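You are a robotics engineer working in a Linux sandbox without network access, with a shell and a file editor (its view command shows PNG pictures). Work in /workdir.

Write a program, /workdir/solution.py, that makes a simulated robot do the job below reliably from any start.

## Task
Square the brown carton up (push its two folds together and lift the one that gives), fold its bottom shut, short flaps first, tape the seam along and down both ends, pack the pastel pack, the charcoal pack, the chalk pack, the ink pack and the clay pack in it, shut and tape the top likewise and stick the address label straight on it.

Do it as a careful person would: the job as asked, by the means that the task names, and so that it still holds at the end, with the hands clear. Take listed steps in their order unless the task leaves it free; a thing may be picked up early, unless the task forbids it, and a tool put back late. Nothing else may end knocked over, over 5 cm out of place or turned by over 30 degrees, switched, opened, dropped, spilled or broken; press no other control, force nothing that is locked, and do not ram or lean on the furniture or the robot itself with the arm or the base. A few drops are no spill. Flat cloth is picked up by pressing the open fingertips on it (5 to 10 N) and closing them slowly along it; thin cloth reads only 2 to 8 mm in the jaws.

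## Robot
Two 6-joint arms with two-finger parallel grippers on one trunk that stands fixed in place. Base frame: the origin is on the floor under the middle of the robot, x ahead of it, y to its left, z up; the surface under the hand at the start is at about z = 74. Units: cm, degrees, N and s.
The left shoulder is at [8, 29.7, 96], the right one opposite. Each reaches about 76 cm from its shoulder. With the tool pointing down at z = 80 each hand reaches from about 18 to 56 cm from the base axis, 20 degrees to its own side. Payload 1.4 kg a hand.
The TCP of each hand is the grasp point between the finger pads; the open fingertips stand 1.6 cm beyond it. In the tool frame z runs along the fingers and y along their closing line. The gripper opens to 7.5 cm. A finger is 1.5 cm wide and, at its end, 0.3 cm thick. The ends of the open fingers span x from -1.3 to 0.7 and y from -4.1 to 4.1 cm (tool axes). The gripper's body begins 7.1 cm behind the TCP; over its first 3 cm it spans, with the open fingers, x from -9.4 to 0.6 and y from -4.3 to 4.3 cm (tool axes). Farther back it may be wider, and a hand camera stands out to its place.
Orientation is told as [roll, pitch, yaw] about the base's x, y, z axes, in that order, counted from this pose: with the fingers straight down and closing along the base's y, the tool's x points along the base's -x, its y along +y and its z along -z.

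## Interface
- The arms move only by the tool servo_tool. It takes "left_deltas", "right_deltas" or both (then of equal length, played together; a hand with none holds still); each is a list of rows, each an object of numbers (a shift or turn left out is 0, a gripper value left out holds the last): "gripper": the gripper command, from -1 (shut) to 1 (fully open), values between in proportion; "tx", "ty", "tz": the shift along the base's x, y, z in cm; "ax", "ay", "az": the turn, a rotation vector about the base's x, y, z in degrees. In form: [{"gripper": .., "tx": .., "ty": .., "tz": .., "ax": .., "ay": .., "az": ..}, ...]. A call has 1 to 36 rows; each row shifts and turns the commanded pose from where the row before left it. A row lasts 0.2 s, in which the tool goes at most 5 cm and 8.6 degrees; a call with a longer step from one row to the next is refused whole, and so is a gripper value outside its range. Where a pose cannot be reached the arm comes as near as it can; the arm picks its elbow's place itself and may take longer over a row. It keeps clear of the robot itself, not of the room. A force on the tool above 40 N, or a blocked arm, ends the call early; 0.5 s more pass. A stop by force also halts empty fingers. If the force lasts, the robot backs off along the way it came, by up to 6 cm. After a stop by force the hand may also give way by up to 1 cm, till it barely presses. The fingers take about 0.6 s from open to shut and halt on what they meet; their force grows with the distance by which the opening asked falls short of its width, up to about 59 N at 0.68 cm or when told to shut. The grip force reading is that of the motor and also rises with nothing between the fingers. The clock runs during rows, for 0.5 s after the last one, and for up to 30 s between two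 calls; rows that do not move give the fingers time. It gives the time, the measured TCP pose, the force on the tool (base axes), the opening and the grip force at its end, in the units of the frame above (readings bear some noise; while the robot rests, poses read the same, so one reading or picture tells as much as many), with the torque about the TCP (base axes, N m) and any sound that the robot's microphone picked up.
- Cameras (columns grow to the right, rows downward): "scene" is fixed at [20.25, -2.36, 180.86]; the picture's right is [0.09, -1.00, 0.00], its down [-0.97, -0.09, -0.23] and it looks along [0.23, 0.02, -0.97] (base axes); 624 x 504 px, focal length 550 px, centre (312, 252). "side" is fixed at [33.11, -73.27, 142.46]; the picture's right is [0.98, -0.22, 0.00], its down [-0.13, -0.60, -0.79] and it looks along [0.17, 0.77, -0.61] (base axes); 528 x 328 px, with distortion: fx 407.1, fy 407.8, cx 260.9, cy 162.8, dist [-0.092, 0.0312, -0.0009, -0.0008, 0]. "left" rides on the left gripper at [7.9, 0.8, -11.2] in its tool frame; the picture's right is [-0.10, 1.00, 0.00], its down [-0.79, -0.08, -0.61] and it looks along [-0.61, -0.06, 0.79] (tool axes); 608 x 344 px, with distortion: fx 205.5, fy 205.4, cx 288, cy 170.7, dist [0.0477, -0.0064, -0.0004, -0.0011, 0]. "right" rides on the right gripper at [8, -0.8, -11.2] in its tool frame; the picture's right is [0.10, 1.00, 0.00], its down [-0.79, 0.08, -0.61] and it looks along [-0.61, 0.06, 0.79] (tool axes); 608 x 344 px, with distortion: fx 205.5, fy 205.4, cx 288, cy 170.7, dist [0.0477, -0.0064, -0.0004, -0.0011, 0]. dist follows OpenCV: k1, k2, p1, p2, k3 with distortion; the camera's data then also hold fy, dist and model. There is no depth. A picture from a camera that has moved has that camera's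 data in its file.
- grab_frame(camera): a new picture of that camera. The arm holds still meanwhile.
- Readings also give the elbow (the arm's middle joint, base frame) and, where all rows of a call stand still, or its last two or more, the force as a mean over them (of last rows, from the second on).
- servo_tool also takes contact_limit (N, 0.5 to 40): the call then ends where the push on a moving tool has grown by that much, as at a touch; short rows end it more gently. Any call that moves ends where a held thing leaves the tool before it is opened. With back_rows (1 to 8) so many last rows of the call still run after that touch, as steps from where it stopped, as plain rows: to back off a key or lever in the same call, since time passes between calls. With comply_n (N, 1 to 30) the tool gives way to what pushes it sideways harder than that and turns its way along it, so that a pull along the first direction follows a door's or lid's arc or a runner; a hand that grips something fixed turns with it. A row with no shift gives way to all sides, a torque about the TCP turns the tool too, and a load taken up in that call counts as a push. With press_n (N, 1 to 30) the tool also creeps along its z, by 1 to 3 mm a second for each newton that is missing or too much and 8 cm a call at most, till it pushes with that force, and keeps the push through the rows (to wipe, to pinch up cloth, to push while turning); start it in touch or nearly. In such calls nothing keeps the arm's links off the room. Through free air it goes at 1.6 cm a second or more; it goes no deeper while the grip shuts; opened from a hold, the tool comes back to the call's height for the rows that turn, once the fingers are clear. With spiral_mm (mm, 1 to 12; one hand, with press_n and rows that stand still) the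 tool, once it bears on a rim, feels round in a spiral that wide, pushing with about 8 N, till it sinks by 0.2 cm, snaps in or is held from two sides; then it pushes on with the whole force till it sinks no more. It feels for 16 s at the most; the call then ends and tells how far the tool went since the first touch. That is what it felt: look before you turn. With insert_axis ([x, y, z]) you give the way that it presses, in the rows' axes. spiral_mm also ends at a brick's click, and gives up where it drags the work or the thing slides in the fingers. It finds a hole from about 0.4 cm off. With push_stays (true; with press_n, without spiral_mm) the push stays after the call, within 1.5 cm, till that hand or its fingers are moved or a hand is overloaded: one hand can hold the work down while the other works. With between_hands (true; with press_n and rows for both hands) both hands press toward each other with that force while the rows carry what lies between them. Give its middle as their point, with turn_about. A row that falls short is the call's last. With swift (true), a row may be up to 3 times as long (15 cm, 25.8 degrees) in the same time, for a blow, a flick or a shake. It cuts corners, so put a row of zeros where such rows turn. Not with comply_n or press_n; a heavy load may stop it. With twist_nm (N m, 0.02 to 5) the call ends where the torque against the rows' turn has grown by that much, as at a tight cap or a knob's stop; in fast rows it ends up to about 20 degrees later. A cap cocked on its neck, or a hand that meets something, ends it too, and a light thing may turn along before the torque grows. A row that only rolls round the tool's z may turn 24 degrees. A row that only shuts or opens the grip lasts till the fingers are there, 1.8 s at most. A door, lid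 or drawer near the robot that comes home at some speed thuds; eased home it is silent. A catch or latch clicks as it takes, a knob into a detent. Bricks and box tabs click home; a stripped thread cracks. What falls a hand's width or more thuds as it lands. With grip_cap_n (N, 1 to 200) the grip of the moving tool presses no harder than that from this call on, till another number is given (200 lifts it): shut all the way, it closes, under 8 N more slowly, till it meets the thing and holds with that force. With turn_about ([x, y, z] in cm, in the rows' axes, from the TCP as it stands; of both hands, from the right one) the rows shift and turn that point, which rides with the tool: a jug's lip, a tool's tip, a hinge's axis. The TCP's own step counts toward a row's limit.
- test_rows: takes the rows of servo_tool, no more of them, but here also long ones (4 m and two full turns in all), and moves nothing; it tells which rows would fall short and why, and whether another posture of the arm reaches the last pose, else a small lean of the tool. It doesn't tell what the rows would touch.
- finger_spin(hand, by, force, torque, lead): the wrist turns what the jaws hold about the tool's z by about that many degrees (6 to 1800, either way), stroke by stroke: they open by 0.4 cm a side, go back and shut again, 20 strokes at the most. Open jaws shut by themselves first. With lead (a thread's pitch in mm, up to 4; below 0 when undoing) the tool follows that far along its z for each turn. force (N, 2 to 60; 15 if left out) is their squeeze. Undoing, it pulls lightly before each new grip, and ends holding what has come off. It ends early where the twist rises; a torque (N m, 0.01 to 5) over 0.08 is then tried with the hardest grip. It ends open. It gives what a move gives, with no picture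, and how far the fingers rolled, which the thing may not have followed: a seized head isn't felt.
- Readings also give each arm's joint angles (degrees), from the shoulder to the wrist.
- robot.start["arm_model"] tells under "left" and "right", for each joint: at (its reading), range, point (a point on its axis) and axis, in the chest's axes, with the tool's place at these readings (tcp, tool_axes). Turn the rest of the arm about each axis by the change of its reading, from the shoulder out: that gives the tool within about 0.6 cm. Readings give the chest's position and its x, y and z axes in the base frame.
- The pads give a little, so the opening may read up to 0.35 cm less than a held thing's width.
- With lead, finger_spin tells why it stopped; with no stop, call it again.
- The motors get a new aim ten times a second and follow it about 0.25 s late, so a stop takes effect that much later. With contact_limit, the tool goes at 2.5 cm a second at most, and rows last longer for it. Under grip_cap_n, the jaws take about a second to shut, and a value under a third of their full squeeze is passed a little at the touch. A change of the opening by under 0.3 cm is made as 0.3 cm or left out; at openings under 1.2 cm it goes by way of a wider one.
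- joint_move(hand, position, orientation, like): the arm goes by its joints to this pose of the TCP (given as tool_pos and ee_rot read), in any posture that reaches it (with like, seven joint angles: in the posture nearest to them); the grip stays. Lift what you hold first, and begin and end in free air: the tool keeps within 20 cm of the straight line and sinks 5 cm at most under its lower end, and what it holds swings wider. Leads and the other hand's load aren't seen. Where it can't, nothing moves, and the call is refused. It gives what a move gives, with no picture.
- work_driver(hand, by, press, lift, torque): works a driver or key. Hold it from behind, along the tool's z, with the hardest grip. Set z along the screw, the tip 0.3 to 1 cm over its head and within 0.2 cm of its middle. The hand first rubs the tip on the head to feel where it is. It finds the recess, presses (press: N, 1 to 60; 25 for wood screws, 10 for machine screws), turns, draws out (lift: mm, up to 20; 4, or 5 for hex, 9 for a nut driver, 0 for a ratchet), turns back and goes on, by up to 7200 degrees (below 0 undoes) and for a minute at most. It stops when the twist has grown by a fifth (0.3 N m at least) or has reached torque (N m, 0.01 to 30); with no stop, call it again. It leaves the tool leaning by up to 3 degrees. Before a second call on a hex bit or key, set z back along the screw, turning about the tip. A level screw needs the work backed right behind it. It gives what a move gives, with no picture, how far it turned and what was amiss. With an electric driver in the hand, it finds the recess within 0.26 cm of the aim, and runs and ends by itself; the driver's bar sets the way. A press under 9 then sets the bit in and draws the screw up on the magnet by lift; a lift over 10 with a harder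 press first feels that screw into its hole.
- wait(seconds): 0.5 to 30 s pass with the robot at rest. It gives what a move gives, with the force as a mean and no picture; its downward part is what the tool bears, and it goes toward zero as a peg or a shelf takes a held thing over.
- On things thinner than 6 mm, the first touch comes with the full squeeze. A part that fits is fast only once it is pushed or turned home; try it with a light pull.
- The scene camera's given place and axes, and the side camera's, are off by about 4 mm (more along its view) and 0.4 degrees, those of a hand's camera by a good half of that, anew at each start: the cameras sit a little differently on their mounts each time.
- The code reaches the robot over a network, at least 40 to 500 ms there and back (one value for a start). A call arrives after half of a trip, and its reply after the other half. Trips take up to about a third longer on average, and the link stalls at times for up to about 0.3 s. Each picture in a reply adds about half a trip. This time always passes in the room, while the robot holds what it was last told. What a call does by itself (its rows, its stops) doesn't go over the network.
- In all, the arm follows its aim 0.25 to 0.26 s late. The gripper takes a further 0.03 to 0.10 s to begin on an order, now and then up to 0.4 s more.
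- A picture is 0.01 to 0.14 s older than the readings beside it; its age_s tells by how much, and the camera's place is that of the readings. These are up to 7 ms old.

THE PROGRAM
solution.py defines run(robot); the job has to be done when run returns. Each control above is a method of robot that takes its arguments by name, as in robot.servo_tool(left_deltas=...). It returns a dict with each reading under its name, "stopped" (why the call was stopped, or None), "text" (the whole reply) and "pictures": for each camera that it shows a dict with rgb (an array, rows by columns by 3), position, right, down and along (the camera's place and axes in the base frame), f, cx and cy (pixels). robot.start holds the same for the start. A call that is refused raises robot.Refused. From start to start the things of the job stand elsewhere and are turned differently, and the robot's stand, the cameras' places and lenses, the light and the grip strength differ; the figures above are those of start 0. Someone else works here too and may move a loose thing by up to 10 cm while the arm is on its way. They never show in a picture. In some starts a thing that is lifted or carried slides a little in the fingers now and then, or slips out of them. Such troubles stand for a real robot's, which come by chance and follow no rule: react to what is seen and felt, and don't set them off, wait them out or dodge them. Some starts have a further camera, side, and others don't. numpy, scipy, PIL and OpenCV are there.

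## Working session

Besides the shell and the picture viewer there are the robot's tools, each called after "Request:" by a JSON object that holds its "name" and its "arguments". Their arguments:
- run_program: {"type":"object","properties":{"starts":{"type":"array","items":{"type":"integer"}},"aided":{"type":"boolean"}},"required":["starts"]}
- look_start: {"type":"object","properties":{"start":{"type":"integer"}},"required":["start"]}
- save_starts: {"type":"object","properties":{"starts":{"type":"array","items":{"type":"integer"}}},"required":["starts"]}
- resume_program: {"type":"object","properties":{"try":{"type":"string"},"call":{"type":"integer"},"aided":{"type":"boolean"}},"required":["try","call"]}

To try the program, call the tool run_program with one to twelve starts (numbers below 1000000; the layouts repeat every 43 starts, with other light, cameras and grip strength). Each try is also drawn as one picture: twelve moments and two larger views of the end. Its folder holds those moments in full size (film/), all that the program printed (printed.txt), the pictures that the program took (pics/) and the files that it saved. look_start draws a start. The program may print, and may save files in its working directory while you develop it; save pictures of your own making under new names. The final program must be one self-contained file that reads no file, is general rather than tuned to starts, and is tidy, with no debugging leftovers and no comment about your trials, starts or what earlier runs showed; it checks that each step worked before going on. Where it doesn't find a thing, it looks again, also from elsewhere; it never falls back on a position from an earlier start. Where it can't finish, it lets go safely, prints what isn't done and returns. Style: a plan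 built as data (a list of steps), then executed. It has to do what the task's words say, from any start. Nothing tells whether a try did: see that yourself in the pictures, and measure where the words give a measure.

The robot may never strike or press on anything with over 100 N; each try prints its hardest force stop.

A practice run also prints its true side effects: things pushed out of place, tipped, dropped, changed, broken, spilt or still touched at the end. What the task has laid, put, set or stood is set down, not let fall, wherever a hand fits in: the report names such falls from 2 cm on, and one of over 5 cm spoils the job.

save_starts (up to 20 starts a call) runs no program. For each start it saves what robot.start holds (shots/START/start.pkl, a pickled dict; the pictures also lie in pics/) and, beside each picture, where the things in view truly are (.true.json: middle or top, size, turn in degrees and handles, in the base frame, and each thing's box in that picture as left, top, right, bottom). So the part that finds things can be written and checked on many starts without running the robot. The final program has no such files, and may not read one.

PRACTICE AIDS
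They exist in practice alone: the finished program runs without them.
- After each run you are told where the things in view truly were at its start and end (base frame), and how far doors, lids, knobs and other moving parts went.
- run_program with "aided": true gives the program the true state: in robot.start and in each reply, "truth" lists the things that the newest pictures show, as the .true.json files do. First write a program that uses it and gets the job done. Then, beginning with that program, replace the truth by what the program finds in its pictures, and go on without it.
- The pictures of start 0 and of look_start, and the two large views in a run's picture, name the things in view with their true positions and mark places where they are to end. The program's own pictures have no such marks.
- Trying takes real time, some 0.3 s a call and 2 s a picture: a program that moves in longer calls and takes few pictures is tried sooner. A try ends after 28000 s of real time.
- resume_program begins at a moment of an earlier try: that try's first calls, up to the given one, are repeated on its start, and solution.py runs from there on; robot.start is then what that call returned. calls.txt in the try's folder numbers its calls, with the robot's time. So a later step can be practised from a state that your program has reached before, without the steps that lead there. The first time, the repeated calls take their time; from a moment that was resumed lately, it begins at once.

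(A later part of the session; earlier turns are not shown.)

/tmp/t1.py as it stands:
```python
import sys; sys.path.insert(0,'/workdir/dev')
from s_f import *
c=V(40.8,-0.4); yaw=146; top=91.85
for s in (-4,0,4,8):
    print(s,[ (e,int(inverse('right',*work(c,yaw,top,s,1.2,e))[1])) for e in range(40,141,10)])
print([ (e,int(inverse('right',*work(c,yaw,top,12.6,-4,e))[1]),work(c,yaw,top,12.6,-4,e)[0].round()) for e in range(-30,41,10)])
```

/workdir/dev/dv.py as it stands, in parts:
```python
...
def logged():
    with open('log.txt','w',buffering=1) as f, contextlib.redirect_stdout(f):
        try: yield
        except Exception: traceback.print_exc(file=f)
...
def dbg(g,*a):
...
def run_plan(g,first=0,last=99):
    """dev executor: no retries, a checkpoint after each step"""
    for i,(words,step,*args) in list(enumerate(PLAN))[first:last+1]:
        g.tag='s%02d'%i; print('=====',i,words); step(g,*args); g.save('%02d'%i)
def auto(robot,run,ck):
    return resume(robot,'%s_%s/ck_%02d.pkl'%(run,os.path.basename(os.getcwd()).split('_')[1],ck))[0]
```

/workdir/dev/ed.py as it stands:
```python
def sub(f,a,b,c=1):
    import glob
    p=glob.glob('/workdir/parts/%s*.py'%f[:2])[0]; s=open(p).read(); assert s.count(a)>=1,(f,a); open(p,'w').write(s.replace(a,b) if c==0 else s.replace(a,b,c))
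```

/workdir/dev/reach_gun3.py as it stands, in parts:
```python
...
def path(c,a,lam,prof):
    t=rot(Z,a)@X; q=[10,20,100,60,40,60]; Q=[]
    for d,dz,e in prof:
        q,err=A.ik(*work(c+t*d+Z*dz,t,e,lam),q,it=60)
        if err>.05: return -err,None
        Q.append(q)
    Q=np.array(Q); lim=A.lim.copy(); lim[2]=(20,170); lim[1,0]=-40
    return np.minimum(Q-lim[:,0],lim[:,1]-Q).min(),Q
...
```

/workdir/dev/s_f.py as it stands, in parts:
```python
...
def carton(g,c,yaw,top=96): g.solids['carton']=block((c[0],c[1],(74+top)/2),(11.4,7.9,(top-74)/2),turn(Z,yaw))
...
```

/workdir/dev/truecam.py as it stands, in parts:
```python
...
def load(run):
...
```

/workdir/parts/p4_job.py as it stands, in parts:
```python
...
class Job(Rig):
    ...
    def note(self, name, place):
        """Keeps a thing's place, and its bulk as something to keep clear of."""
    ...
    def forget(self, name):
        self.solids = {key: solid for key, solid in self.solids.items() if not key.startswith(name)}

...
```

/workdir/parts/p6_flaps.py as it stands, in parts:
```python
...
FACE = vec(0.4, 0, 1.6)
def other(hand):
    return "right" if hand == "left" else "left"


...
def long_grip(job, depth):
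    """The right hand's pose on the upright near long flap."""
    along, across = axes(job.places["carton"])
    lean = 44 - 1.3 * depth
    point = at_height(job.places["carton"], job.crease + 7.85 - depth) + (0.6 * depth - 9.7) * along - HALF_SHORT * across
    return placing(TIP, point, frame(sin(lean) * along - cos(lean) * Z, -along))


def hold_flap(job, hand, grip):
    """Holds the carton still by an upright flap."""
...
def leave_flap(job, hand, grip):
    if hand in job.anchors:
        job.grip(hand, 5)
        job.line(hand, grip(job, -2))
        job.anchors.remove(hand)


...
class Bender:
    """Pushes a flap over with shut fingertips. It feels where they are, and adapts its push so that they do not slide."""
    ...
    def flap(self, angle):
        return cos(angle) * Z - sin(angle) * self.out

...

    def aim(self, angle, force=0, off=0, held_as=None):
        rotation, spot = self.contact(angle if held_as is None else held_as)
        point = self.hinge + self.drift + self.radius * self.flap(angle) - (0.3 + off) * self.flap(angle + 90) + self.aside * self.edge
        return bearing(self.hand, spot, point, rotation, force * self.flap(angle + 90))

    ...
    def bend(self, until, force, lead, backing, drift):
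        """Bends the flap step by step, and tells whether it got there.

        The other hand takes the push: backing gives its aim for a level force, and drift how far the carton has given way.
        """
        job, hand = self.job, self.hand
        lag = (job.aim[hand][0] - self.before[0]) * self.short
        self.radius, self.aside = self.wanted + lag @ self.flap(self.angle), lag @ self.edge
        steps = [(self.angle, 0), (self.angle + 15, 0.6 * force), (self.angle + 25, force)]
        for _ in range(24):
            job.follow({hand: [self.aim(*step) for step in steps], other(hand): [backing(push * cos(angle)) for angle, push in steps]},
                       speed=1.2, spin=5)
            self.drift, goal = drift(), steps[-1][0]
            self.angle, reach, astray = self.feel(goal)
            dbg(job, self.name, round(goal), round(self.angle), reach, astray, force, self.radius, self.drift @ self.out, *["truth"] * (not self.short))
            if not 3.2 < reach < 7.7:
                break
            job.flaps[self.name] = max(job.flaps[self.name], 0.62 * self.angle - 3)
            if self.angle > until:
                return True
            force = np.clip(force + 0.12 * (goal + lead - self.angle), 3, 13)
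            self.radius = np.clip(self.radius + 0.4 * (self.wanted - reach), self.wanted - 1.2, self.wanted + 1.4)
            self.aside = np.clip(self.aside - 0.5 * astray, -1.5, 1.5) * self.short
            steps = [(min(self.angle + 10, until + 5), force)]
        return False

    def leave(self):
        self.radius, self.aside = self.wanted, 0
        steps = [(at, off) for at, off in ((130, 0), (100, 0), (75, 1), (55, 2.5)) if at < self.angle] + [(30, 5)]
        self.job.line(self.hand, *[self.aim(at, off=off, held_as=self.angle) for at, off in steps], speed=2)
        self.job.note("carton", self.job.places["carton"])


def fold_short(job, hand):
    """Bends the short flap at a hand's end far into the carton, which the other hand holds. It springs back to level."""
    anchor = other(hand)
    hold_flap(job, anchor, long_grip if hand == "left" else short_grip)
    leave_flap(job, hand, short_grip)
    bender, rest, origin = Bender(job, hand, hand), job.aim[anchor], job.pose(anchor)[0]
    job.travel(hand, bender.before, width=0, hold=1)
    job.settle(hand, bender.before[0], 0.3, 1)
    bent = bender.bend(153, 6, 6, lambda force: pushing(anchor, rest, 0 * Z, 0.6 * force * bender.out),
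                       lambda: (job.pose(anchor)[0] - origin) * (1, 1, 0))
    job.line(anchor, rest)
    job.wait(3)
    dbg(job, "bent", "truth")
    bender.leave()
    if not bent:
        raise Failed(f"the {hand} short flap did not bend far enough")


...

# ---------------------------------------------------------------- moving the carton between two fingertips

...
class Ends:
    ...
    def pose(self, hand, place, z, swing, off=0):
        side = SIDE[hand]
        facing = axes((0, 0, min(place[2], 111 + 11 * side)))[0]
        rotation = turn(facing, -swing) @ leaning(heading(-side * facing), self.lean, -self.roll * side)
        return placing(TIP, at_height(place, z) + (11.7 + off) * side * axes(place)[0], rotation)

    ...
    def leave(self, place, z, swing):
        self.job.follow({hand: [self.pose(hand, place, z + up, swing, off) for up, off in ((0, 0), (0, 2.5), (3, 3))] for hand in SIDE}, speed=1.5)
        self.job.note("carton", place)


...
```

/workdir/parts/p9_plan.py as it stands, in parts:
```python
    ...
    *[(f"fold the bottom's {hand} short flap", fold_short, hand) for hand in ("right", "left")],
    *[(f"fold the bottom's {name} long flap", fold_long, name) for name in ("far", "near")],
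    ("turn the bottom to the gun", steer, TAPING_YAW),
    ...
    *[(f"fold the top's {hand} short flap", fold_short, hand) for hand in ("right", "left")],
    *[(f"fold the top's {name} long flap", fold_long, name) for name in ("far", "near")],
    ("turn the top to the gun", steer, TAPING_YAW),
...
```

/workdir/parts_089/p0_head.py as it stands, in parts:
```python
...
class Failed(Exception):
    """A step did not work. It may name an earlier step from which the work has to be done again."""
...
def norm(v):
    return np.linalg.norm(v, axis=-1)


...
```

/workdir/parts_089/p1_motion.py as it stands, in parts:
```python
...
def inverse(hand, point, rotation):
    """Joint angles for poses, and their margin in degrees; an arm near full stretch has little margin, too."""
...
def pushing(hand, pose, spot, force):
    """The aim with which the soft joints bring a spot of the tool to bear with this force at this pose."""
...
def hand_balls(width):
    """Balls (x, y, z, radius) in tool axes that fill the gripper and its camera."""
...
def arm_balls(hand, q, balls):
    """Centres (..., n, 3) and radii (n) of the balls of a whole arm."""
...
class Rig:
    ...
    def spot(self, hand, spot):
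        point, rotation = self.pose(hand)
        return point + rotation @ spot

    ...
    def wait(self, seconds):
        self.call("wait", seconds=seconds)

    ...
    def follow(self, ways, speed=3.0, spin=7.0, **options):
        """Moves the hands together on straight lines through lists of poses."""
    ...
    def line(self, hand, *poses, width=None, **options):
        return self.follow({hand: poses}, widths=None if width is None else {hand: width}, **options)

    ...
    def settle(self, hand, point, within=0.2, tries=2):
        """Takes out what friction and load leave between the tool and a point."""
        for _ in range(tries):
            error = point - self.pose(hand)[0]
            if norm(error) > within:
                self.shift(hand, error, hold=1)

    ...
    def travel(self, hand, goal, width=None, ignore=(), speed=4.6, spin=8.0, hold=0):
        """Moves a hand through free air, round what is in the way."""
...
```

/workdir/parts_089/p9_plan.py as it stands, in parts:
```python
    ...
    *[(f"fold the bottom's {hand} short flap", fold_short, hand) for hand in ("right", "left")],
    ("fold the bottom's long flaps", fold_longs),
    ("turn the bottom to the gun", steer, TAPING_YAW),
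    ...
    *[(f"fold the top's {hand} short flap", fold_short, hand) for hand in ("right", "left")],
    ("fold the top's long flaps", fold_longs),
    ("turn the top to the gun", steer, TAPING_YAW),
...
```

```bash
cd /workdir && cat dev/dv.py; cat dev/t1.py; cat dev/lg.sh; cat dev/ed.py; cat solution.py
```

```text
"""dev layer: loads the parts into one namespace, adds logging, truth and checkpoints"""
import glob, pickle, os, sys, time
for _f in sorted(glob.glob('/workdir/parts/p*.py')): exec(compile(open(_f).read(),_f,'exec'),globals())
np.set_printoptions(precision=2,suppress=True,linewidth=220)
V=vec
class DRig(Job):
    def __init__(s,robot,n=0):
        Job.__init__(s,robot); s.n=n; s.truth={}; s.k=0; s.heed(robot.start); s.log=[]; s.tag=''
    def __getstate__(s): return {k:v for k,v in s.__dict__.items() if k!='robot'}
    def heed(s,r):
        for t in r.get('truth') or []: s.truth[t['name']]=t
        if r.get('pictures'):
            s.last={t['name']:t for t in r.get('truth') or []}; s.aided=bool(s.truth)
            if 'scene' in r['pictures'] and s.last:
                c,yaw,_,_=true_carton(s,s.last)
                if c is not None and yaw==yaw: s.true_box=V(*c[:2],yaw)
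    def call(s,control,**kw):
        s.n+=1; r=Rig.call(s,control,**kw); s.heed(r)
        for l in r.get('text','').split('\n'):
            if any(w in l.lower() for w in ('sound','heard','micro')): print('   SOUND [%d]'%s.n,l[:200])
        if control=='servo_tool' and 'out of reach' in r['text']: print('   !! [%d]'%s.n,[l[:200] for l in r['text'].split('\n') if 'out of reach' in l])
        elif r.get('stopped') and 'contact_limit' not in kw:
            print('   !! [%d]'%s.n,r['stopped'][:110])
            for h in SIDE: s.show(h)
        return r
    def route(s,h,goal,width,ignore):
        w=Rig.route(s,h,goal,width,ignore); q=np.array([np.interp(np.linspace(0,3,31),range(4),j) for j in w.T]).T; c=s.clearance(h,q,width,ignore)
        if c[3:-3].min()<2: print('   route',h,'[%d] clearance'%s.n,c[::3].round(1))
        return w
    def show(s,h,tag=''):
        p,R=s.pose(h); q,m=inverse(h,*s.aim[h])
        print(f"[{s.n}] {tag} {h[0]} t{s.reading['clock']} p{p.round(1)} e{(p-s.aim[h][0]).round(1)} r{turn_between(s.aim[h][1],R).round(0)} m{m:.0f} F{s.force(h)} w{s.width(h)}")
    def pic(s,cam,name=''):
        r=s.call('grab_frame',camera=cam); P=r['pictures'][cam]; s.k+=1; name=f'p{s.k:03d}_{name}_{cam}'
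        cv2.imwrite(name+'.png',P['rgb'][:,:,::-1])
        pickle.dump(dict(P=P,r={k:v for k,v in s.reading.items() if k not in('pictures','arm_model')},truth=r.get('truth'),aim=dict(s.aim),errors=s.errors,places=dict(s.places),n=s.n),open(name+'.pkl','wb'))
        return P
    def picture(s,camera): return s.pic(camera,s.tag)
    def save(s,name,extra=None):
        pickle.dump((s,extra),open(f'ck_{name}.pkl','wb')); print('CHECKPOINT',name,'call',s.n,'t',s.reading['clock'])
    def box(s,tag='',cam='scene'):
        r=s.call('grab_frame',camera=cam); T={t['name']:t for t in r['truth']}
        W={k:V(*T[n]['centre']) for k,n in (('f','brown carton'),('b','brown carton back wall'),('l','brown carton left wall'),('r','brown carton right wall')) if n in T}
        ax=[T[n]['axis'] for n in T if n.endswith('wall')]
        fl=' '.join('%s%s%d'%(k[13],k.split()[3][0],round(t['now'])) for k,t in sorted(T.items()) if k.endswith('flap') and abs(t['now'])>1.5)
        c=(W['f']+W['b'])/2 if 'f' in W and 'b' in W else (W['l']+W['r'])/2 if 'l' in W and 'r' in W else None
        yaw=T['brown carton']['yaw']%180 if 'brown carton' in T else None
        if tag is not None: print(tag,'c',None if c is None else c.round(1),'yaw',yaw,'axis',ax[:1],'shear',s.truth['brown carton left wall']['now'],fl,'F',s.force('left').round(),s.force('right').round())
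        return c,yaw
    def world(s):
        for k,t in s.truth.items():
            if k.endswith('pack') or k in('red tape gun','label feeder'):
                s.solids[k.split()[-2] if 'gun' not in k else 'gun']=block(t['centre'],V(*t['size'])/2,turn(Z,t['yaw']))
def old(robot,path):
    sys.path.insert(0,'/workdir/dev'); o=pickle.load(open('/workdir/runs/'+path,'rb'))
    s=DRig.__new__(DRig); s.robot=type('R',(),{'start':o.r}); Rig.__init__(s,s.robot); s.robot=robot; s.aim=dict(o.cmd); s.n=o.n; s.truth=o.truth; s.k=0; return s
def resume(robot,path):
    s,extra=pickle.load(open('/workdir/runs/'+path,'rb')); s.robot=robot; s.k=0; return s,extra
import contextlib, traceback
@contextlib.contextmanager
def logged():
    with open('log.txt','w',buffering=1) as f, contextlib.redirect_stdout(f):
        try: yield
        except Exception: traceback.print_exc(file=f)
def true_place(g,k):
    t=g.truth.get({'label':'address label','gun':'red tape gun','flat':'brown carton'}.get(k,k+' pack'))
    if t is None: return None
    if k=='gun': return V(*t['handles'][0][:2],t['yaw'])
    if k=='flat': return V(*(V(*t['centre'])+7.5*V(cos(t['yaw']),sin(t['yaw']),0))[:2],t['yaw']+180)
    return V(*t['centre'][:2],t['yaw']+90)
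def err(g,k,p=None):
    t=true_place(g,k); p=g.places.get(k) if p is None else p
    return None if t is None or p is None else V(*(p-t)[:2],wrap(p[2]-t[2],180)).round(1)
def true_carton(g,T):
    W={k:V(*T[n]['centre']) for k,n in (('f','brown carton'),('b','brown carton back wall'),('l','brown carton left wall'),('r','brown carton right wall')) if n in T}
    c=(W['f']+W['b'])/2 if 'f' in W and 'b' in W else (W['l']+W['r'])/2 if 'l' in W and 'r' in W else None
    sh=g.truth.get('brown carton left wall',{}).get('now',90); yaw=T['brown carton']['yaw']%180 if 'brown carton' in T else np.nan
    fl=' '.join('%s%s%d'%(k[13],k.split()[3][0],round(t['now'])) for k,t in sorted(T.items()) if k.endswith('flap') and abs(t['now'])>2.5)
    return c,yaw,sh,fl
def fmt(a): return '%.1f'%a if isinstance(a,(float,np.floating)) else str(a.round(1)) if isinstance(a,np.ndarray) else str([fmt(x) for x in a]).replace("'",'') if isinstance(a,(list,tuple)) else str(a)
def dbg(g,*a):
    if not isinstance(g,DRig): return
    key=a[-1] if isinstance(a[-1],str) and a[-1] in('truth','roller','pack','label','gun') and len(a)>1 else None; s=' '.join(fmt(x) for x in (a[:-1] if key else a)); x=''
    try:
        if a[0] in('seek','seek near') and a[2] is not None:
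            if a[1] in('carton','tube'):
                c,yaw,sh,fl=true_carton(g,g.last)
                if c is not None: x='err %s shear %d %s'%(fmt(V(*(a[2][:2]-c[:2]),wrap(a[2][2]-yaw,180))),sh,fl)
            elif a[1] in('label','gun','flat',*PACKS): x='err %s'%err(g,a[1],a[2])
        if key and g.aided:
            g.call('grab_frame',camera='right' if key in('roller','gun') else 'scene'); T=g.last
            if key=='truth': c,yaw,sh,fl=true_carton(g,T); x='| c %s yaw %.0f shear %.0f %s'%(fmt(c),yaw,sh,fl)
            if key=='roller' and 'red tape gun' in T:
                p=g.true_box; t,B=axes(p); G=T['red tape gun']; H=V(*G['handles'][0])-V(*p[:2],g.crease+LID); d=V(*G['centre'])-V(*G['handles'][0])
                z=complex(d@t,d[2]); z=z/abs(z)*np.sqrt(max(9.51**2-(d@B)**2,1))*np.exp(1j*np.radians(18.9))*23.76/9.51
                x='| true '+fmt(V(H@t+z.real,H[2]+z.imag,H@B+2.5*d@B,np.degrees(np.angle(-z))-8.47))
            if key=='gun':
                G=T['red tape gun']; P=compose(g.pose('right'),undo(g.grasp)); H=(V(*G['handles'][0])-P[0])@P[1]; C=(V(*G['centre'])-P[0])@P[1]; x='| handle %s centre-handle %s'%(fmt(H),fmt(C-H))
            if key in('pack','label'):
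                if key=='pack': g.call('grab_frame',camera='left')
                t=g.truth[a[1]+' pack' if key=='pack' else 'address label']; p=g.true_box; A,B=axes(p); d=V(*t['centre'])-V(*p[:2],0)
                x='| s %.1f b %.1f z %s yaw %d tilt %d'%(d@A,d@B,t['foot_top_z'],wrap(t['yaw']+90-p[2],180),t['tilt'])
        if key=='roller': x+=' F '+fmt(g.force('right'))
    except Exception as e: x='?'+repr(e)
    print('[%d t%d]'%(g.n,g.reading['clock']),s,x)
def run_plan(g,first=0,last=99):
    """dev executor: no retries, a checkpoint after each step"""
    for i,(words,step,*args) in list(enumerate(PLAN))[first:last+1]:
        g.tag='s%02d'%i; print('=====',i,words); step(g,*args); g.save('%02d'%i)
def auto(robot,run,ck):
    return resume(robot,'%s_%s/ck_%02d.pkl'%(run,os.path.basename(os.getcwd()).split('_')[1],ck))[0]
from dv import *
class R: start=pickle.load(open('../shots/0/start.pkl','rb'))
g=Job(R); g.forget('things')
for crease in (91.3,84.3):
  for pl in((40.5,0,105),(43.5,0,105),(39,-1,95),(41,2,115)):
   for h,name in(('left','far'),('right','near')):
    g.crease=crease; g.places['carton']=vec(*pl); o=[]; b=Bender(g,h,name)
    for a,f in((0,0),(15,5.4),(25,9),(25,11),(35,11),(60,11),(80,11),(90,14)):
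        P={h:b.aim(a,f),other(h):behind_wall(g,other(h),.75*f*cos(a))}
        Q={k:inverse(k,*P[k]) for k in SIDE}; B={k:arm_balls(k,Q[k][0],hand_balls(0)) for k in SIDE}
        o.append([(norm(B['left'][0][:,None]-B['right'][0][None])-B['left'][1][:,None]-B['right'][1]).min(),Q['left'][1],Q['right'][1]])
    o=np.array(o); print(crease,pl,name,'gap',o[:,0].round(1),'m',o[:,1:].min(0).round())
#!/bin/bash
# lg.sh run [from-step] [to-step]
for d in /workdir/runs/$1*; do echo "--- $(basename $d)"; sed -n "/===== ${2:-[0-9]*} /,/===== ${3:-99} /p" $d/log.txt | grep -v -E "^ +(File|\^|~|try|g=|raise|g\.tag|route|return|job\.|self\.)|CHECK|Traceback" | sed -E 's/ +/ /g; s/\[ /[/g' | cut -c1-${W:-150}; done
def sub(f,a,b,c=1):
    import glob
    p=glob.glob('/workdir/parts/%s*.py'%f[:2])[0]; s=open(p).read(); assert s.count(a)>=1,(f,a); open(p,'w').write(s.replace(a,b) if c==0 else s.replace(a,b,c))
import sys; sys.path.insert(0,'/workdir/dev')
from x_long import *
def run(robot):
    with logged():
        g=auto(robot,'090',8); longs(g,[[(0,0),(15,6)],[(30,9)],[(45,9)],[(60,9)],[(75,9)],[(90,10),(90,14)]]); run_plan(g,10,99)
```

```bash
cd /workdir; cd dev; export OMP_NUM_THREADS=1; python3 t1.py
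```

```text
91.3 (40.5, 0, 105) far gap [16.3  8.5  4.2  3.3  3.9  5.1  6.8  8. ] m [27. 34.]
91.3 (40.5, 0, 105) near gap [11.2  6.8  5.2  4.5  4.9  6.   6.3  7.4] m [34. 27.]
91.3 (43.5, 0, 105) far gap [16.3  8.4  4.   3.1  3.6  5.   6.6  7.9] m [21. 39.]
91.3 (43.5, 0, 105) near gap [11.2  6.8  5.2  4.4  4.8  5.9  6.2  7.3] m [27. 21.]
91.3 (39, -1, 95) far gap [16.3  8.8  4.3  2.9  3.2  4.6  6.5  7.4] m [22. 23.]
91.3 (39, -1, 95) near gap [11.2  6.6  5.1  4.3  4.9  6.1  6.6  8. ] m [29. 40.]
91.3 (41, 2, 115) far gap [16.3  8.6  4.7  4.1  4.6  5.9  7.3  8.5] m [34. 38.]
91.3 (41, 2, 115) near gap [11.2  7.   5.4  4.7  5.1  6.   6.1  7. ] m [42. 16.]
84.3 (40.5, 0, 105) far gap [16.3  8.   3.8  3.3  3.7  5.2  6.8  8. ] m [35. 26.]
84.3 (40.5, 0, 105) near gap [11.2  6.5  5.1  4.5  4.7  6.3  6.6  7.7] m [39. 35.]
84.3 (43.5, 0, 105) far gap [16.3  7.8  3.6  3.2  3.5  5.   6.6  7.9] m [29. 31.]
84.3 (43.5, 0, 105) near gap [11.2  6.5  5.   4.4  4.6  6.1  6.5  7.7] m [32. 28.]
84.3 (39, -1, 95) far gap [16.3  8.3  3.7  2.5  3.1  4.4  6.3  7.4] m [30. 23.]
84.3 (39, -1, 95) near gap [11.2  6.3  4.8  4.2  4.6  6.4  7.   8.4] m [33. 42.]
84.3 (41, 2, 115) far gap [16.3  8.1  4.5  4.2  4.6  6.1  7.4  8.8] m [43. 30.]
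84.3 (41, 2, 115) near gap [11.2  6.8  5.4  4.7  5.   6.2  6.3  7.3] m [47. 23.]
```

```bash
cd /workdir && cat dev/mock2.py; ls runs | tail -30; cat dev/x_long.py
```

```text
"""kinematic dry run of the whole plan on the saved layouts: least joint margin, gap to solids and to the other arm per step"""
import dv, inspect
from mock import *
L=pickle.load(open('/workdir/dev/layouts.pkl','rb'))
dv.pushing=lambda h,pose,spot,f: pose
dv.find_pack=lambda *a: None; dv.find_label=lambda *a: None
class FV:
    def share(s,*a): return 1,100
class MJob(dv.Job):
    def view(s,camera='scene'): return FV()
    def seek(s,view,name):
        p=s.places[name]
        if name in('tube','carton') and len(p)==3: p=np.r_[p,90]
        s.note(name,p); return True
    def seek_near(s,name): return 0
    def spot(s,h,spot):
        p=dv.Job.spot(s,h,spot); f=inspect.stack()[1].function
        if f=='feel': return p+0.3*Z*np.sign(s.crease+6-p[2])*0
        if f=='tip' and p[2]>83: p=p-2*Y
        if f=='go' and (p-V(*s.work,0))@axes(s.places['carton'])[0]>10.5 and p[2]>s.crease: p=p-3*Z
        if f=='go' and (p-V(*s.work,0))@axes(s.places['carton'])[0]<-12 and p[2]>s.crease+1: p=p+2*axes(s.places['carton'])[0]
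        return p
    def grip(s,h,width,**k):
        f=inspect.stack()[1]; s.robot.held[h]=0
        if width==0: s.robot.held[h]={'stand_up':.3,'hold_flap':.3,'take_gun':2.2,'take_label':0}.get(f.function) if f.function!='seize' else PACKS[f.frame.f_locals['name']][1][1]
        dv.Job.grip(s,h,width,**k)
    def play(s,paths,widths=None,hold=0,**k):
        fn=[f.function for f in inspect.stack()[1:7] if f.function not in('line','follow','shift','settle','grip','go','carry_ends','press','squeeze')]; fn=fn[0] if fn[0]!='travel' else fn[1]+'>'
        n=max(len(p) for p in paths.values()); Q={}
        for h in SIDE:
            P=paths.get(h,[s.aim[h]]); P=P+P[-1:]*(n-len(P)); Q[h]=inverse(h,np.array([p[0] for p in P]),np.array([p[1] for p in P]))
        W={h:(widths or {}).get(h,s.width(h)) for h in SIDE}
        B={h:arm_balls(h,Q[h][0],hand_balls(W[h])) for h in SIDE}
        s.rec('arm',fn,(norm(B['left'][0][:,:,None]-B['right'][0][:,None])-B['left'][1][:,None]-B['right'][1]).min())
        for h in paths:
            s.rec('m'+h[0],fn,Q[h][1].min())
            for name,so in s.solids.items():
                if name in('table','carton') or name.startswith('gun') and fn in('take_gun','put_gun') or name in PACKS and fn in('seize','drag') or name=='feeder' and fn=='take_label': continue
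                c,r=arm_balls(h,Q[h][0],np.vstack([hand_balls(W[h]),s.load[h]])); s.rec(name,fn,(block_distance(so,c)-r).min())
        try: return dv.Job.play(s,paths,widths,hold,**k)
        except dv.Failed:
            for h in paths: s.robot.P[h]=s.aim[h]=paths[h][-1]
            s.reading=s.robot.reply()
    def rec(s,k,fn,v):
        if v<{'arm':1.0 if fn in('bend','leave','fold_longs') else 3.5,'ml':1,'mr':1}.get(k,0): key=fn+':'+k.rstrip(' 0126'); s.bad[key]=min(s.bad.get(key,9),round(float(v),1))
def dry(n,first=3,last=99,verbose=False):
    m=Mock(n); g=MJob(m); g.bad={}; g.front,so,P=L[n]; g.solids.update(so); g.forget('things')
    for k,p in P.items(): g.note(k,p.copy())
    g.places['gun home'],g.work=g.places['gun'],dv.choose_work_place(g); g.park(*SIDE); out='%d f%.0f W%s'%(n,g.front,g.work.astype(int))
    for i,(words,step,*args) in list(enumerate(dv.PLAN))[first:last+1]:
        g.bad={}; t=m.t
        try: step(g,*args)
        except dv.Failed as e: g.bad['FAIL']=str(e)[:50]; g.load=dict.fromkeys(SIDE,NO_LOAD)
        if step is dv.pack: g.forget(args[0])
        if verbose: print(i,words,round(m.t-t),g.bad)
        if g.bad: out+=' |%d '%i+' '.join('%s %s'%kv for kv in g.bad.items())
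    print(out,'t%d'%m.t,flush=True); return g
if __name__=='__main__':
    a=sys.argv[1:]; last=int(os.environ.get('LAST',99))
    for n in map(int,a): dry(n,last=last,verbose=len(a)==1)
083_start0
084_start0
084_start12
084_start14
084_start17
084_start2
084_start37
085_start39
086_start0
086_start10
086_start14
086_start39
087_start10
087_start14
087_start39
088_start10
088_start14
088_start39
089_start0
089_start10
089_start14
089_start39
090_start0
090_start10
090_start39
090_start5
091_start39
092_start10
093_start39
094_start39
from dv import *
def pad_aim(job,place,hand,angle,force=0,w=2.1,up=0,r=5.6,off=0,rho=0):
    end,out=(SIDE[hand]*way for way in axes(place))
    flap,normal=cos(angle)*Z-sin(angle)*out,-sin(angle)*Z-cos(angle)*out
    arm=HALF_SHORT*out+2.3*end+0.35*Z+r*flap-(0.2+off)*normal+up*Z
    R=turn(end,-5*(hand=="left"))@frame(-sin(53)*end-cos(53)*Z,end)@turn(Z,rho)
    push=force*normal
    return bearing(hand,vec(0.4,w/2,1.6),at_height(place,job.crease)+arm,R,push+0.6*end*(push@out)*(arm@end)/(arm@out))
def longs(job,steps,w=2.1):
    leave_flap(job,"right",long_grip)
    place=job.find('carton')
    for h in SIDE: job.travel(h,pad_aim(job,place,h,0,0,4.5,4,off=2),width=4.5,hold=1)
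    for h in SIDE: job.settle(h,pad_aim(job,place,h,0,0,4.5,4,off=2)[0],0.25,1)
    job.follow({h:[pad_aim(job,place,h,0,0,4.5,0,off=2)] for h in SIDE},speed=1.5,hold=1)
    A=np.array([*axes(place),Z]); c=at_height(place,job.crease)
    for k,st in enumerate(steps):
        job.follow({h:[pad_aim(job,place,h,a,f,w) for a,f in st] for h in SIDE},speed=1,spin=5,widths=dict.fromkeys(SIDE,w) if k==0 else None)
        o=[]
        for h in SIDE:
            p=A@(job.spot(h,vec(.4,w/2,1.6))-c); b=7.7-SIDE[h]*p[1]; z=p[2]-.35; o+=[vec(np.degrees(np.arctan2(b,z)),np.hypot(b,z),p[0])]
        dbg(job,st[-1],o,'truth')
    job.wait(6); dbg(job,'held',[job.spot(h,vec(.4,w/2,1.6))[2]-job.crease-LID for h in SIDE],'truth')
    job.follow({h:[pad_aim(job,place,h,a,0,w,u,off=o) for a,u,o in((75,0,0),(55,0.5,0.5),(50,3,0.5))] for h in SIDE},speed=1.5)
    dbg(job,'left','truth'); job.flaps.update(near=53,far=53); job.note('carton',place)
```

```bash
cd /workdir/dev && export OMP_NUM_THREADS=1 && cp -r ../parts ../parts_094 && cat > e1.py <<'EOF'
import re
p='/workdir/parts/p6_flaps.py'; s=open(p).read()
a=s.index('def fold_short'); b=s.index('# ---------------------------------------------------------------- moving the carton')
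new='''def bend_against_pinch(job, bender, until, force, lead):
    """Bends a flap while the other hand holds the carton by another one."""
    anchor = other(bender.hand)
    rest, origin = job.aim[anchor], job.pose(anchor)[0]
    bent = bender.bend(until, force, lead, lambda push: pushing(anchor, rest, 0 * Z, 0.6 * push * bender.out),
                       lambda: (job.pose(anchor)[0] - origin) * (1, 1, 0))
    job.line(anchor, rest)
    return bent


def fold_short(job, hand):
    """Bends the short flap at a hand's end far into the carton. It springs back to level."""
    hold_flap(job, other(hand), long_grip if hand == "left" else short_grip)
    leave_flap(job, hand, short_grip)
    bender = Bender(job, hand, hand)
    bent = bend_against_pinch(job, bender, 153, 6, 6)
    job.wait(3)
    dbg(job, "bent", "truth")
    bender.leave()
    if not bent:
        raise Failed(f"the {hand} short flap did not bend far enough")


def fold_longs(job):
    """Bends the far long flap flat, and holds the carton down by it while the near one is bent. They spring half way back."""
    hold_flap(job, "right", long_grip)
    far = Bender(job, "left", "far")
    bent = bend_against_pinch(job, far, 77, 9, 2)
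    if bent:
        job.line("left", far.aim(90, 10), far.aim(90, 20), speed=1.2)
    dbg(job, "far flat", job.spot("left", FACE)[2] - job.crease - LID, "truth")
    leave_flap(job, "right", long_grip)
    if not bent:
        far.leave()
        raise Failed("the far long flap would not go down")
    job.note("carton", job.places["carton"] + np.r_[far.drift[:2], 0, 0])
    near, origin = Bender(job, "right", "near"), job.spot("left", FACE)
    bent = near.bend(77, 9, 2, lambda push: far.aim(90, 20, brace=0.45 * push * near.out),
                     lambda: (job.spot("left", FACE) - origin) * (1, 1, 0))
    if bent:
        job.follow({"left": [far.aim(90, 16), far.aim(90, 14)], "right": [near.aim(90, 10), near.aim(90, 14)]}, speed=1.2)
        job.wait(5)
    heights = [job.spot(hand, FACE)[2] - job.crease - LID for hand in SIDE]
    dbg(job, "bent", heights, "truth")
    near.leave()
    far.leave()
    if not bent or np.abs(heights).max() > 1.5:
        raise Failed("the long flaps would not go down")
    job.flaps.update(near=52, far=52)


'''
s=s[:a]+new+s[b:]
s=s.replace('''    def aim(self, angle, force=0, off=0, held_as=None):''','''    def aim(self, angle, force=0, off=0, held_as=None, brace=0):''')
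s=s.replace('''rotation, force * self.flap(angle + 90))''','''rotation, force * self.flap(angle + 90) + brace)''')
s=s.replace('''        job, hand = self.job, self.hand
        lag =''','''        job, hand = self.job, self.hand
        job.travel(hand, self.before, width=0, hold=1)
        job.settle(hand, self.before[0], 0.3, 1)
        lag =''')
open(p,'w').write(s)
p='/workdir/parts/p9_plan.py'; s=open(p).read()
s=s.replace('''    *[(f"fold the bottom's {name} long flap", fold_long, name) for name in ("far", "near")],''','''    ("fold the bottom's long flaps", fold_longs),''')
s=s.replace('''    *[(f"fold the top's {name} long flap", fold_long, name) for name in ("far", "near")],''','''    ("fold the top's long flaps", fold_longs),''')
open(p,'w').write(s)
EOF
python3 e1.py; cat > t1.py <<'EOF'
from dv import *
class R: start=pickle.load(open('../shots/0/start.pkl','rb'))
g=Job(R); g.forget('things')
def gap(P):
    Q={k:inverse(k,*P[k]) for k in SIDE}; B={k:arm_balls(k,Q[k][0],hand_balls(0)) for k in SIDE}
    return [(norm(B['left'][0][:,None]-B['right'][0][None])-B['left'][1][:,None]-B['right'][1]).min(),Q['left'][1],Q['right'][1]]
for crease in (91.3,84.3):
  for pl in((40.5,0,105),(43.5,0,105),(39,-1,95),(41,2,115)):
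    g.crease=crease; g.places['carton']=vec(*pl); far=Bender(g,'left','far'); near=Bender(g,'right','near')
    S=((0,0),(15,5.4),(25,9),(25,11),(35,11),(60,11),(80,11),(90,14))
    o=np.array([gap({'left':far.aim(a,f),'right':pushing('right',long_grip(g,4.5),0*Z,.6*f*cos(a)*far.out)}) for a,f in S+((90,20),)])
    print(crease,pl,'far gap',o[:,0].round(1),'m',o[:,1:].min(0).round())
    o=np.array([gap({'left':far.aim(90,20,brace=.45*f*cos(a)*near.out),'right':near.aim(a,f)}) for a,f in S])
    print(crease,pl,'near gap',o[:,0].round(1),'m',o[:,1:].min(0).round())
EOF
python3 t1.py
```

```text
91.3 (40.5, 0, 105) far gap [11.1  8.9  8.5  8.3  8.5  9.4 10.2 11.2 12.5] m [27. 25.]
91.3 (40.5, 0, 105) near gap [7.1 7.2 8.2 8.8 8.6 8.5 8.3 8.2] m [49. 27.]
91.3 (43.5, 0, 105) far gap [11.1  8.8  8.4  8.1  8.3  9.3 10.1 11.1 12.3] m [21. 21.]
91.3 (43.5, 0, 105) near gap [7.1 7.2 8.1 8.7 8.5 8.3 8.1 8. ] m [42. 21.]
91.3 (39, -1, 95) far gap [11.1  8.8  8.1  7.8  8.   8.9  9.8 10.7 11.6] m [22. 36.]
91.3 (39, -1, 95) near gap [6.2 6.2 7.2 7.8 7.7 7.7 7.7 7.8] m [45. 40.]
91.3 (41, 2, 115) far gap [11.1  9.1  8.9  8.7  9.   9.9 10.7 11.7 13.3] m [34. 14.]
91.3 (41, 2, 115) near gap [7.9 8.  8.8 9.3 9.2 9.1 9.  8.9] m [50. 16.]
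84.3 (40.5, 0, 105) far gap [11.1  8.9  8.6  8.5  8.8  9.8 10.5 11.5 12.9] m [35. 38.]
84.3 (40.5, 0, 105) near gap [7.3 8.  9.  9.7 9.4 9.3 9.1 9. ] m [49. 35.]
84.3 (43.5, 0, 105) far gap [11.1  8.8  8.5  8.3  8.6  9.7 10.4 11.4 12.8] m [29. 33.]
84.3 (43.5, 0, 105) near gap [7.3 8.  9.  9.7 9.4 9.2 8.8 8.8] m [49. 28.]
84.3 (39, -1, 95) far gap [11.1  8.7  8.2  7.9  8.2  9.2 10.  10.9 11.9] m [30. 51.]
84.3 (39, -1, 95) near gap [6.3 6.9 8.  8.6 8.4 8.5 8.4 8.5] m [51. 42.]
84.3 (41, 2, 115) far gap [11.1  9.2  9.1  9.   9.4 10.4 11.  12.1 13.8] m [43. 25.]
84.3 (41, 2, 115) near gap [ 8.2  8.8  9.7 10.3 10.1 10.   9.8  9.6] m [42. 23.]
```

```bash
cd /workdir/dev && export OMP_NUM_THREADS=1 && cat > ../solution.py <<'EOF'
import sys; sys.path.insert(0,'/workdir/dev')
from dv import *
def run(robot):
    with logged():
        g=auto(robot,'090',8); run_plan(g,9,99)
EOF
sed -i "s/fn in('bend','leave','fold_longs')/fn in('nothing',)/" mock2.py; LAST=11 python3 mock2.py 39
```

```text
3 clear the work place 0 {}
4 lay the gun ready 18 {}
5 square the carton up 75 {}
6 stand it bottom up 21 {}
7 fold the bottom's right short flap 37 {}
8 fold the bottom's left short flap 38 {}
9 fold the bottom's long flaps 39 {'bend>:arm': 2.4, 'bend:arm': 3.1, 'fold_longs:arm': 3.0, 'leave:arm': 3.2}
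10 turn the bottom to the gun 16 {}
11 tape the bottom 100 {}
39 f23 W[40  0] |9 bend>:arm 2.4 bend:arm 3.1 fold_longs:arm 3.0 leave:arm 3.2 t350
```

```bash
cd /workdir/dev && export OMP_NUM_THREADS=1 && python3 -c "
from ed import *
sub('p6','HALF_SHORT * self.out + 0.8 * self.end + 0.35 * Z','HALF_SHORT * self.out + 1.8 * self.end + 0.35 * Z')" && LAST=9 python3 mock2.py 39 | tail -1
```

```text
39 f23 W[40  0] t234
```

Request:
{"name": "resume_program", "arguments": {"try": "090_start39", "call": 155, "aided": true}}

```text
start 39: the program ran to its end; ended at 290 s after 17 calls; force stops 0; side effects: none; picture: runs/095_start39/film.png
truly, at the start (base frame, cm): brown carton middle [33.1, 3.2, 74.2], turned -80.0 degrees; pastel pack middle [41.2, 26.0, 75.2], turned -178.0 degrees; brown carton inside top [28.7, 2.5, 81.8], turned -80.0 degrees; charcoal pack middle [30.7, 37.0, 75.1], turned 94.0 degrees; chalk pack middle [55.1, 13.8, 75.4], turned -60.0 degrees; ink pack middle [63.8, 33.4, 76.0], turned -92.0 degrees; clay pack middle [63.3, 2.5, 75.2], turned -75.0 degrees; address label middle [68.5, -21.7, 81.5], turned -100.0 degrees; brown carton front bottom flap middle [24.3, 1.8, 74.2], turned to 0.0 degrees (shut 90.0, open 0.0); brown carton left bottom flap middle [24.1, 5.3, 74.8], turned to 0.0 degrees (shut 90.0, open 0.0); brown carton back bottom flap middle [26.8, -13.0, 75.1], turned to 0.0 degrees (shut 90.0, open 0.0); brown carton left wall middle [32.5, 6.7, 74.8], turned to 2.0 degrees (shut 90.0, open 0.0); brown carton back wall middle [35.6, -11.5, 75.1], turned to 178.0 degrees (shut 90.0, open 0.0); brown carton right bottom flap middle [27.8, -16.4, 74.4], turned to -0.0 degrees (shut 90.0, open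 0.0); brown carton right wall middle [36.2, -15.0, 74.4], turned to 2.0 degrees (shut 90.0, open 0.0); brown carton front top flap middle [41.8, 4.7, 74.2], turned to 0.0 degrees (shut 90.0, open 0.0)
truly, at the end (base frame, cm): brown carton middle [50.8, 1.3, 86.6], turned 92.0 degrees; brown carton inside top [43.1, 1.0, 91.1], turned 92.0 degrees; charcoal pack middle [30.7, 37.0, 75.1], turned 94.0 degrees; chalk pack middle [55.1, 13.8, 75.4], turned -60.0 degrees; ink pack middle [63.8, 33.4, 76.0], turned -92.0 degrees; clay pack middle [63.3, 2.5, 75.2], turned -75.0 degrees; address label middle [68.5, -21.7, 81.5], turned -100.0 degrees; brown carton front bottom flap middle [48.5, 1.2, 94.7], turned to 37.3 degrees (shut 90.0, open 0.0); brown carton right bottom flap middle [42.9, 8.1, 91.1], turned to 93.3 degrees (shut 90.0, open 0.0); brown carton back bottom flap middle [35.4, 0.2, 95.5], turned to -0.4 degrees (shut 90.0, open 0.0); brown carton left bottom flap middle [43.3, -6.6, 90.8], turned to 98.4 degrees (shut 90.0, open 0.0); brown carton right wall middle [42.6, 11.9, 86.6], turned to 91.9 degrees (shut 90.0, open 0.0); brown carton left wall middle [43.6, -10.4, 86.6], turned to 91.9 degrees (shut 90.0, open 0.0); brown carton back wall middle [35.4, 0.2, 86.6], turned to 88.1 degrees (shut 90.0, open 0.0); brown carton front top flap middle [50.7, 1.3, 77.8], turned to 1.7 degrees (shut 90.0, open 0.0); brown carton right top flap middle [42.6, 11.9, 78.2], turned to 0.0 degrees (shut 90.0, open 0.0)
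truly, parts that move: brown carton front bottom flap turns from 90 (shut) to 0 (open) degrees: 0 at the start, -3.4 to 77 on the way, 37.3 at the end; brown carton left bottom flap turns from 90 (shut) to 0 (open) degrees: 0 at the start, 0 to 98.5 on the way, 98.4 at the end; brown carton back bottom flap turns from 90 (shut) to 0 (open) degrees: 0 at the start, -0.5 to 3.1 on the way, -0.4 at the end; brown carton left wall turns from 90 (shut) to 0 (open) degrees: 2 at the start, 2 to 92.4 on the way, 91.9 at the end; brown carton back wall turns from 90 (shut) to 0 (open) degrees: 178 at the start, 87.6 to 178 on the way, 88.1 at the end; brown carton right bottom flap turns from 90 (shut) to 0 (open) degrees: -0 at the start, -0 to 101.6 on the way, 93.3 at the end; brown carton right wall turns from 90 (shut) to 0 (open) degrees: 2 at the start, 2 to 92.4 on the way, 91.9 at the end; brown carton front top flap turns from 90 (shut) to 0 (open) degrees: 0 at the start, -2.6 to 1.7 on the way, 1.7 at the end
```

```bash
cd /workdir && dev/lg.sh 095
```

```text
--- 095_start39
===== 9 fold the bottom's long flaps
[159 t278] far 25 33 5.1 -0.0 9 5.5 -0.4 | c [39. -1.5 86.7] yaw 106 shear 92 fb24 lb98 rb93
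[161 t279] far 43 37 5.0 0.0 8.3 5.7 -0.7 | c [38.8 -1.5 86.7] yaw 106 shear 92 bb3 fb28 lb98 rb93
[163 t280] far 47 43 5.1 0.0 9.2 5.9 -0.8 | c [38.6 -1.6 86.7] yaw 106 shear 92 bb3 fb36 lb98 rb93
[165 t281] far 53 62 5.3 0.1 9.9 6.0 -0.8 | c [38.6 -1.5 86.7] yaw 106 shear 92 bb3 fb60 lb98 rb93
[167 t283] far 72 92 9.3 0.8 9.1 6.1 0.1 | c [39.9 -1. 86.7] yaw 105 shear 92 fb72 lb98 rb99
[169 t284] far flat -1.0 | c [39.9 -1. 86.7] yaw 105 shear 92 fb73 lb98 rb100
dv.Failed: the far long flap would not go down
```

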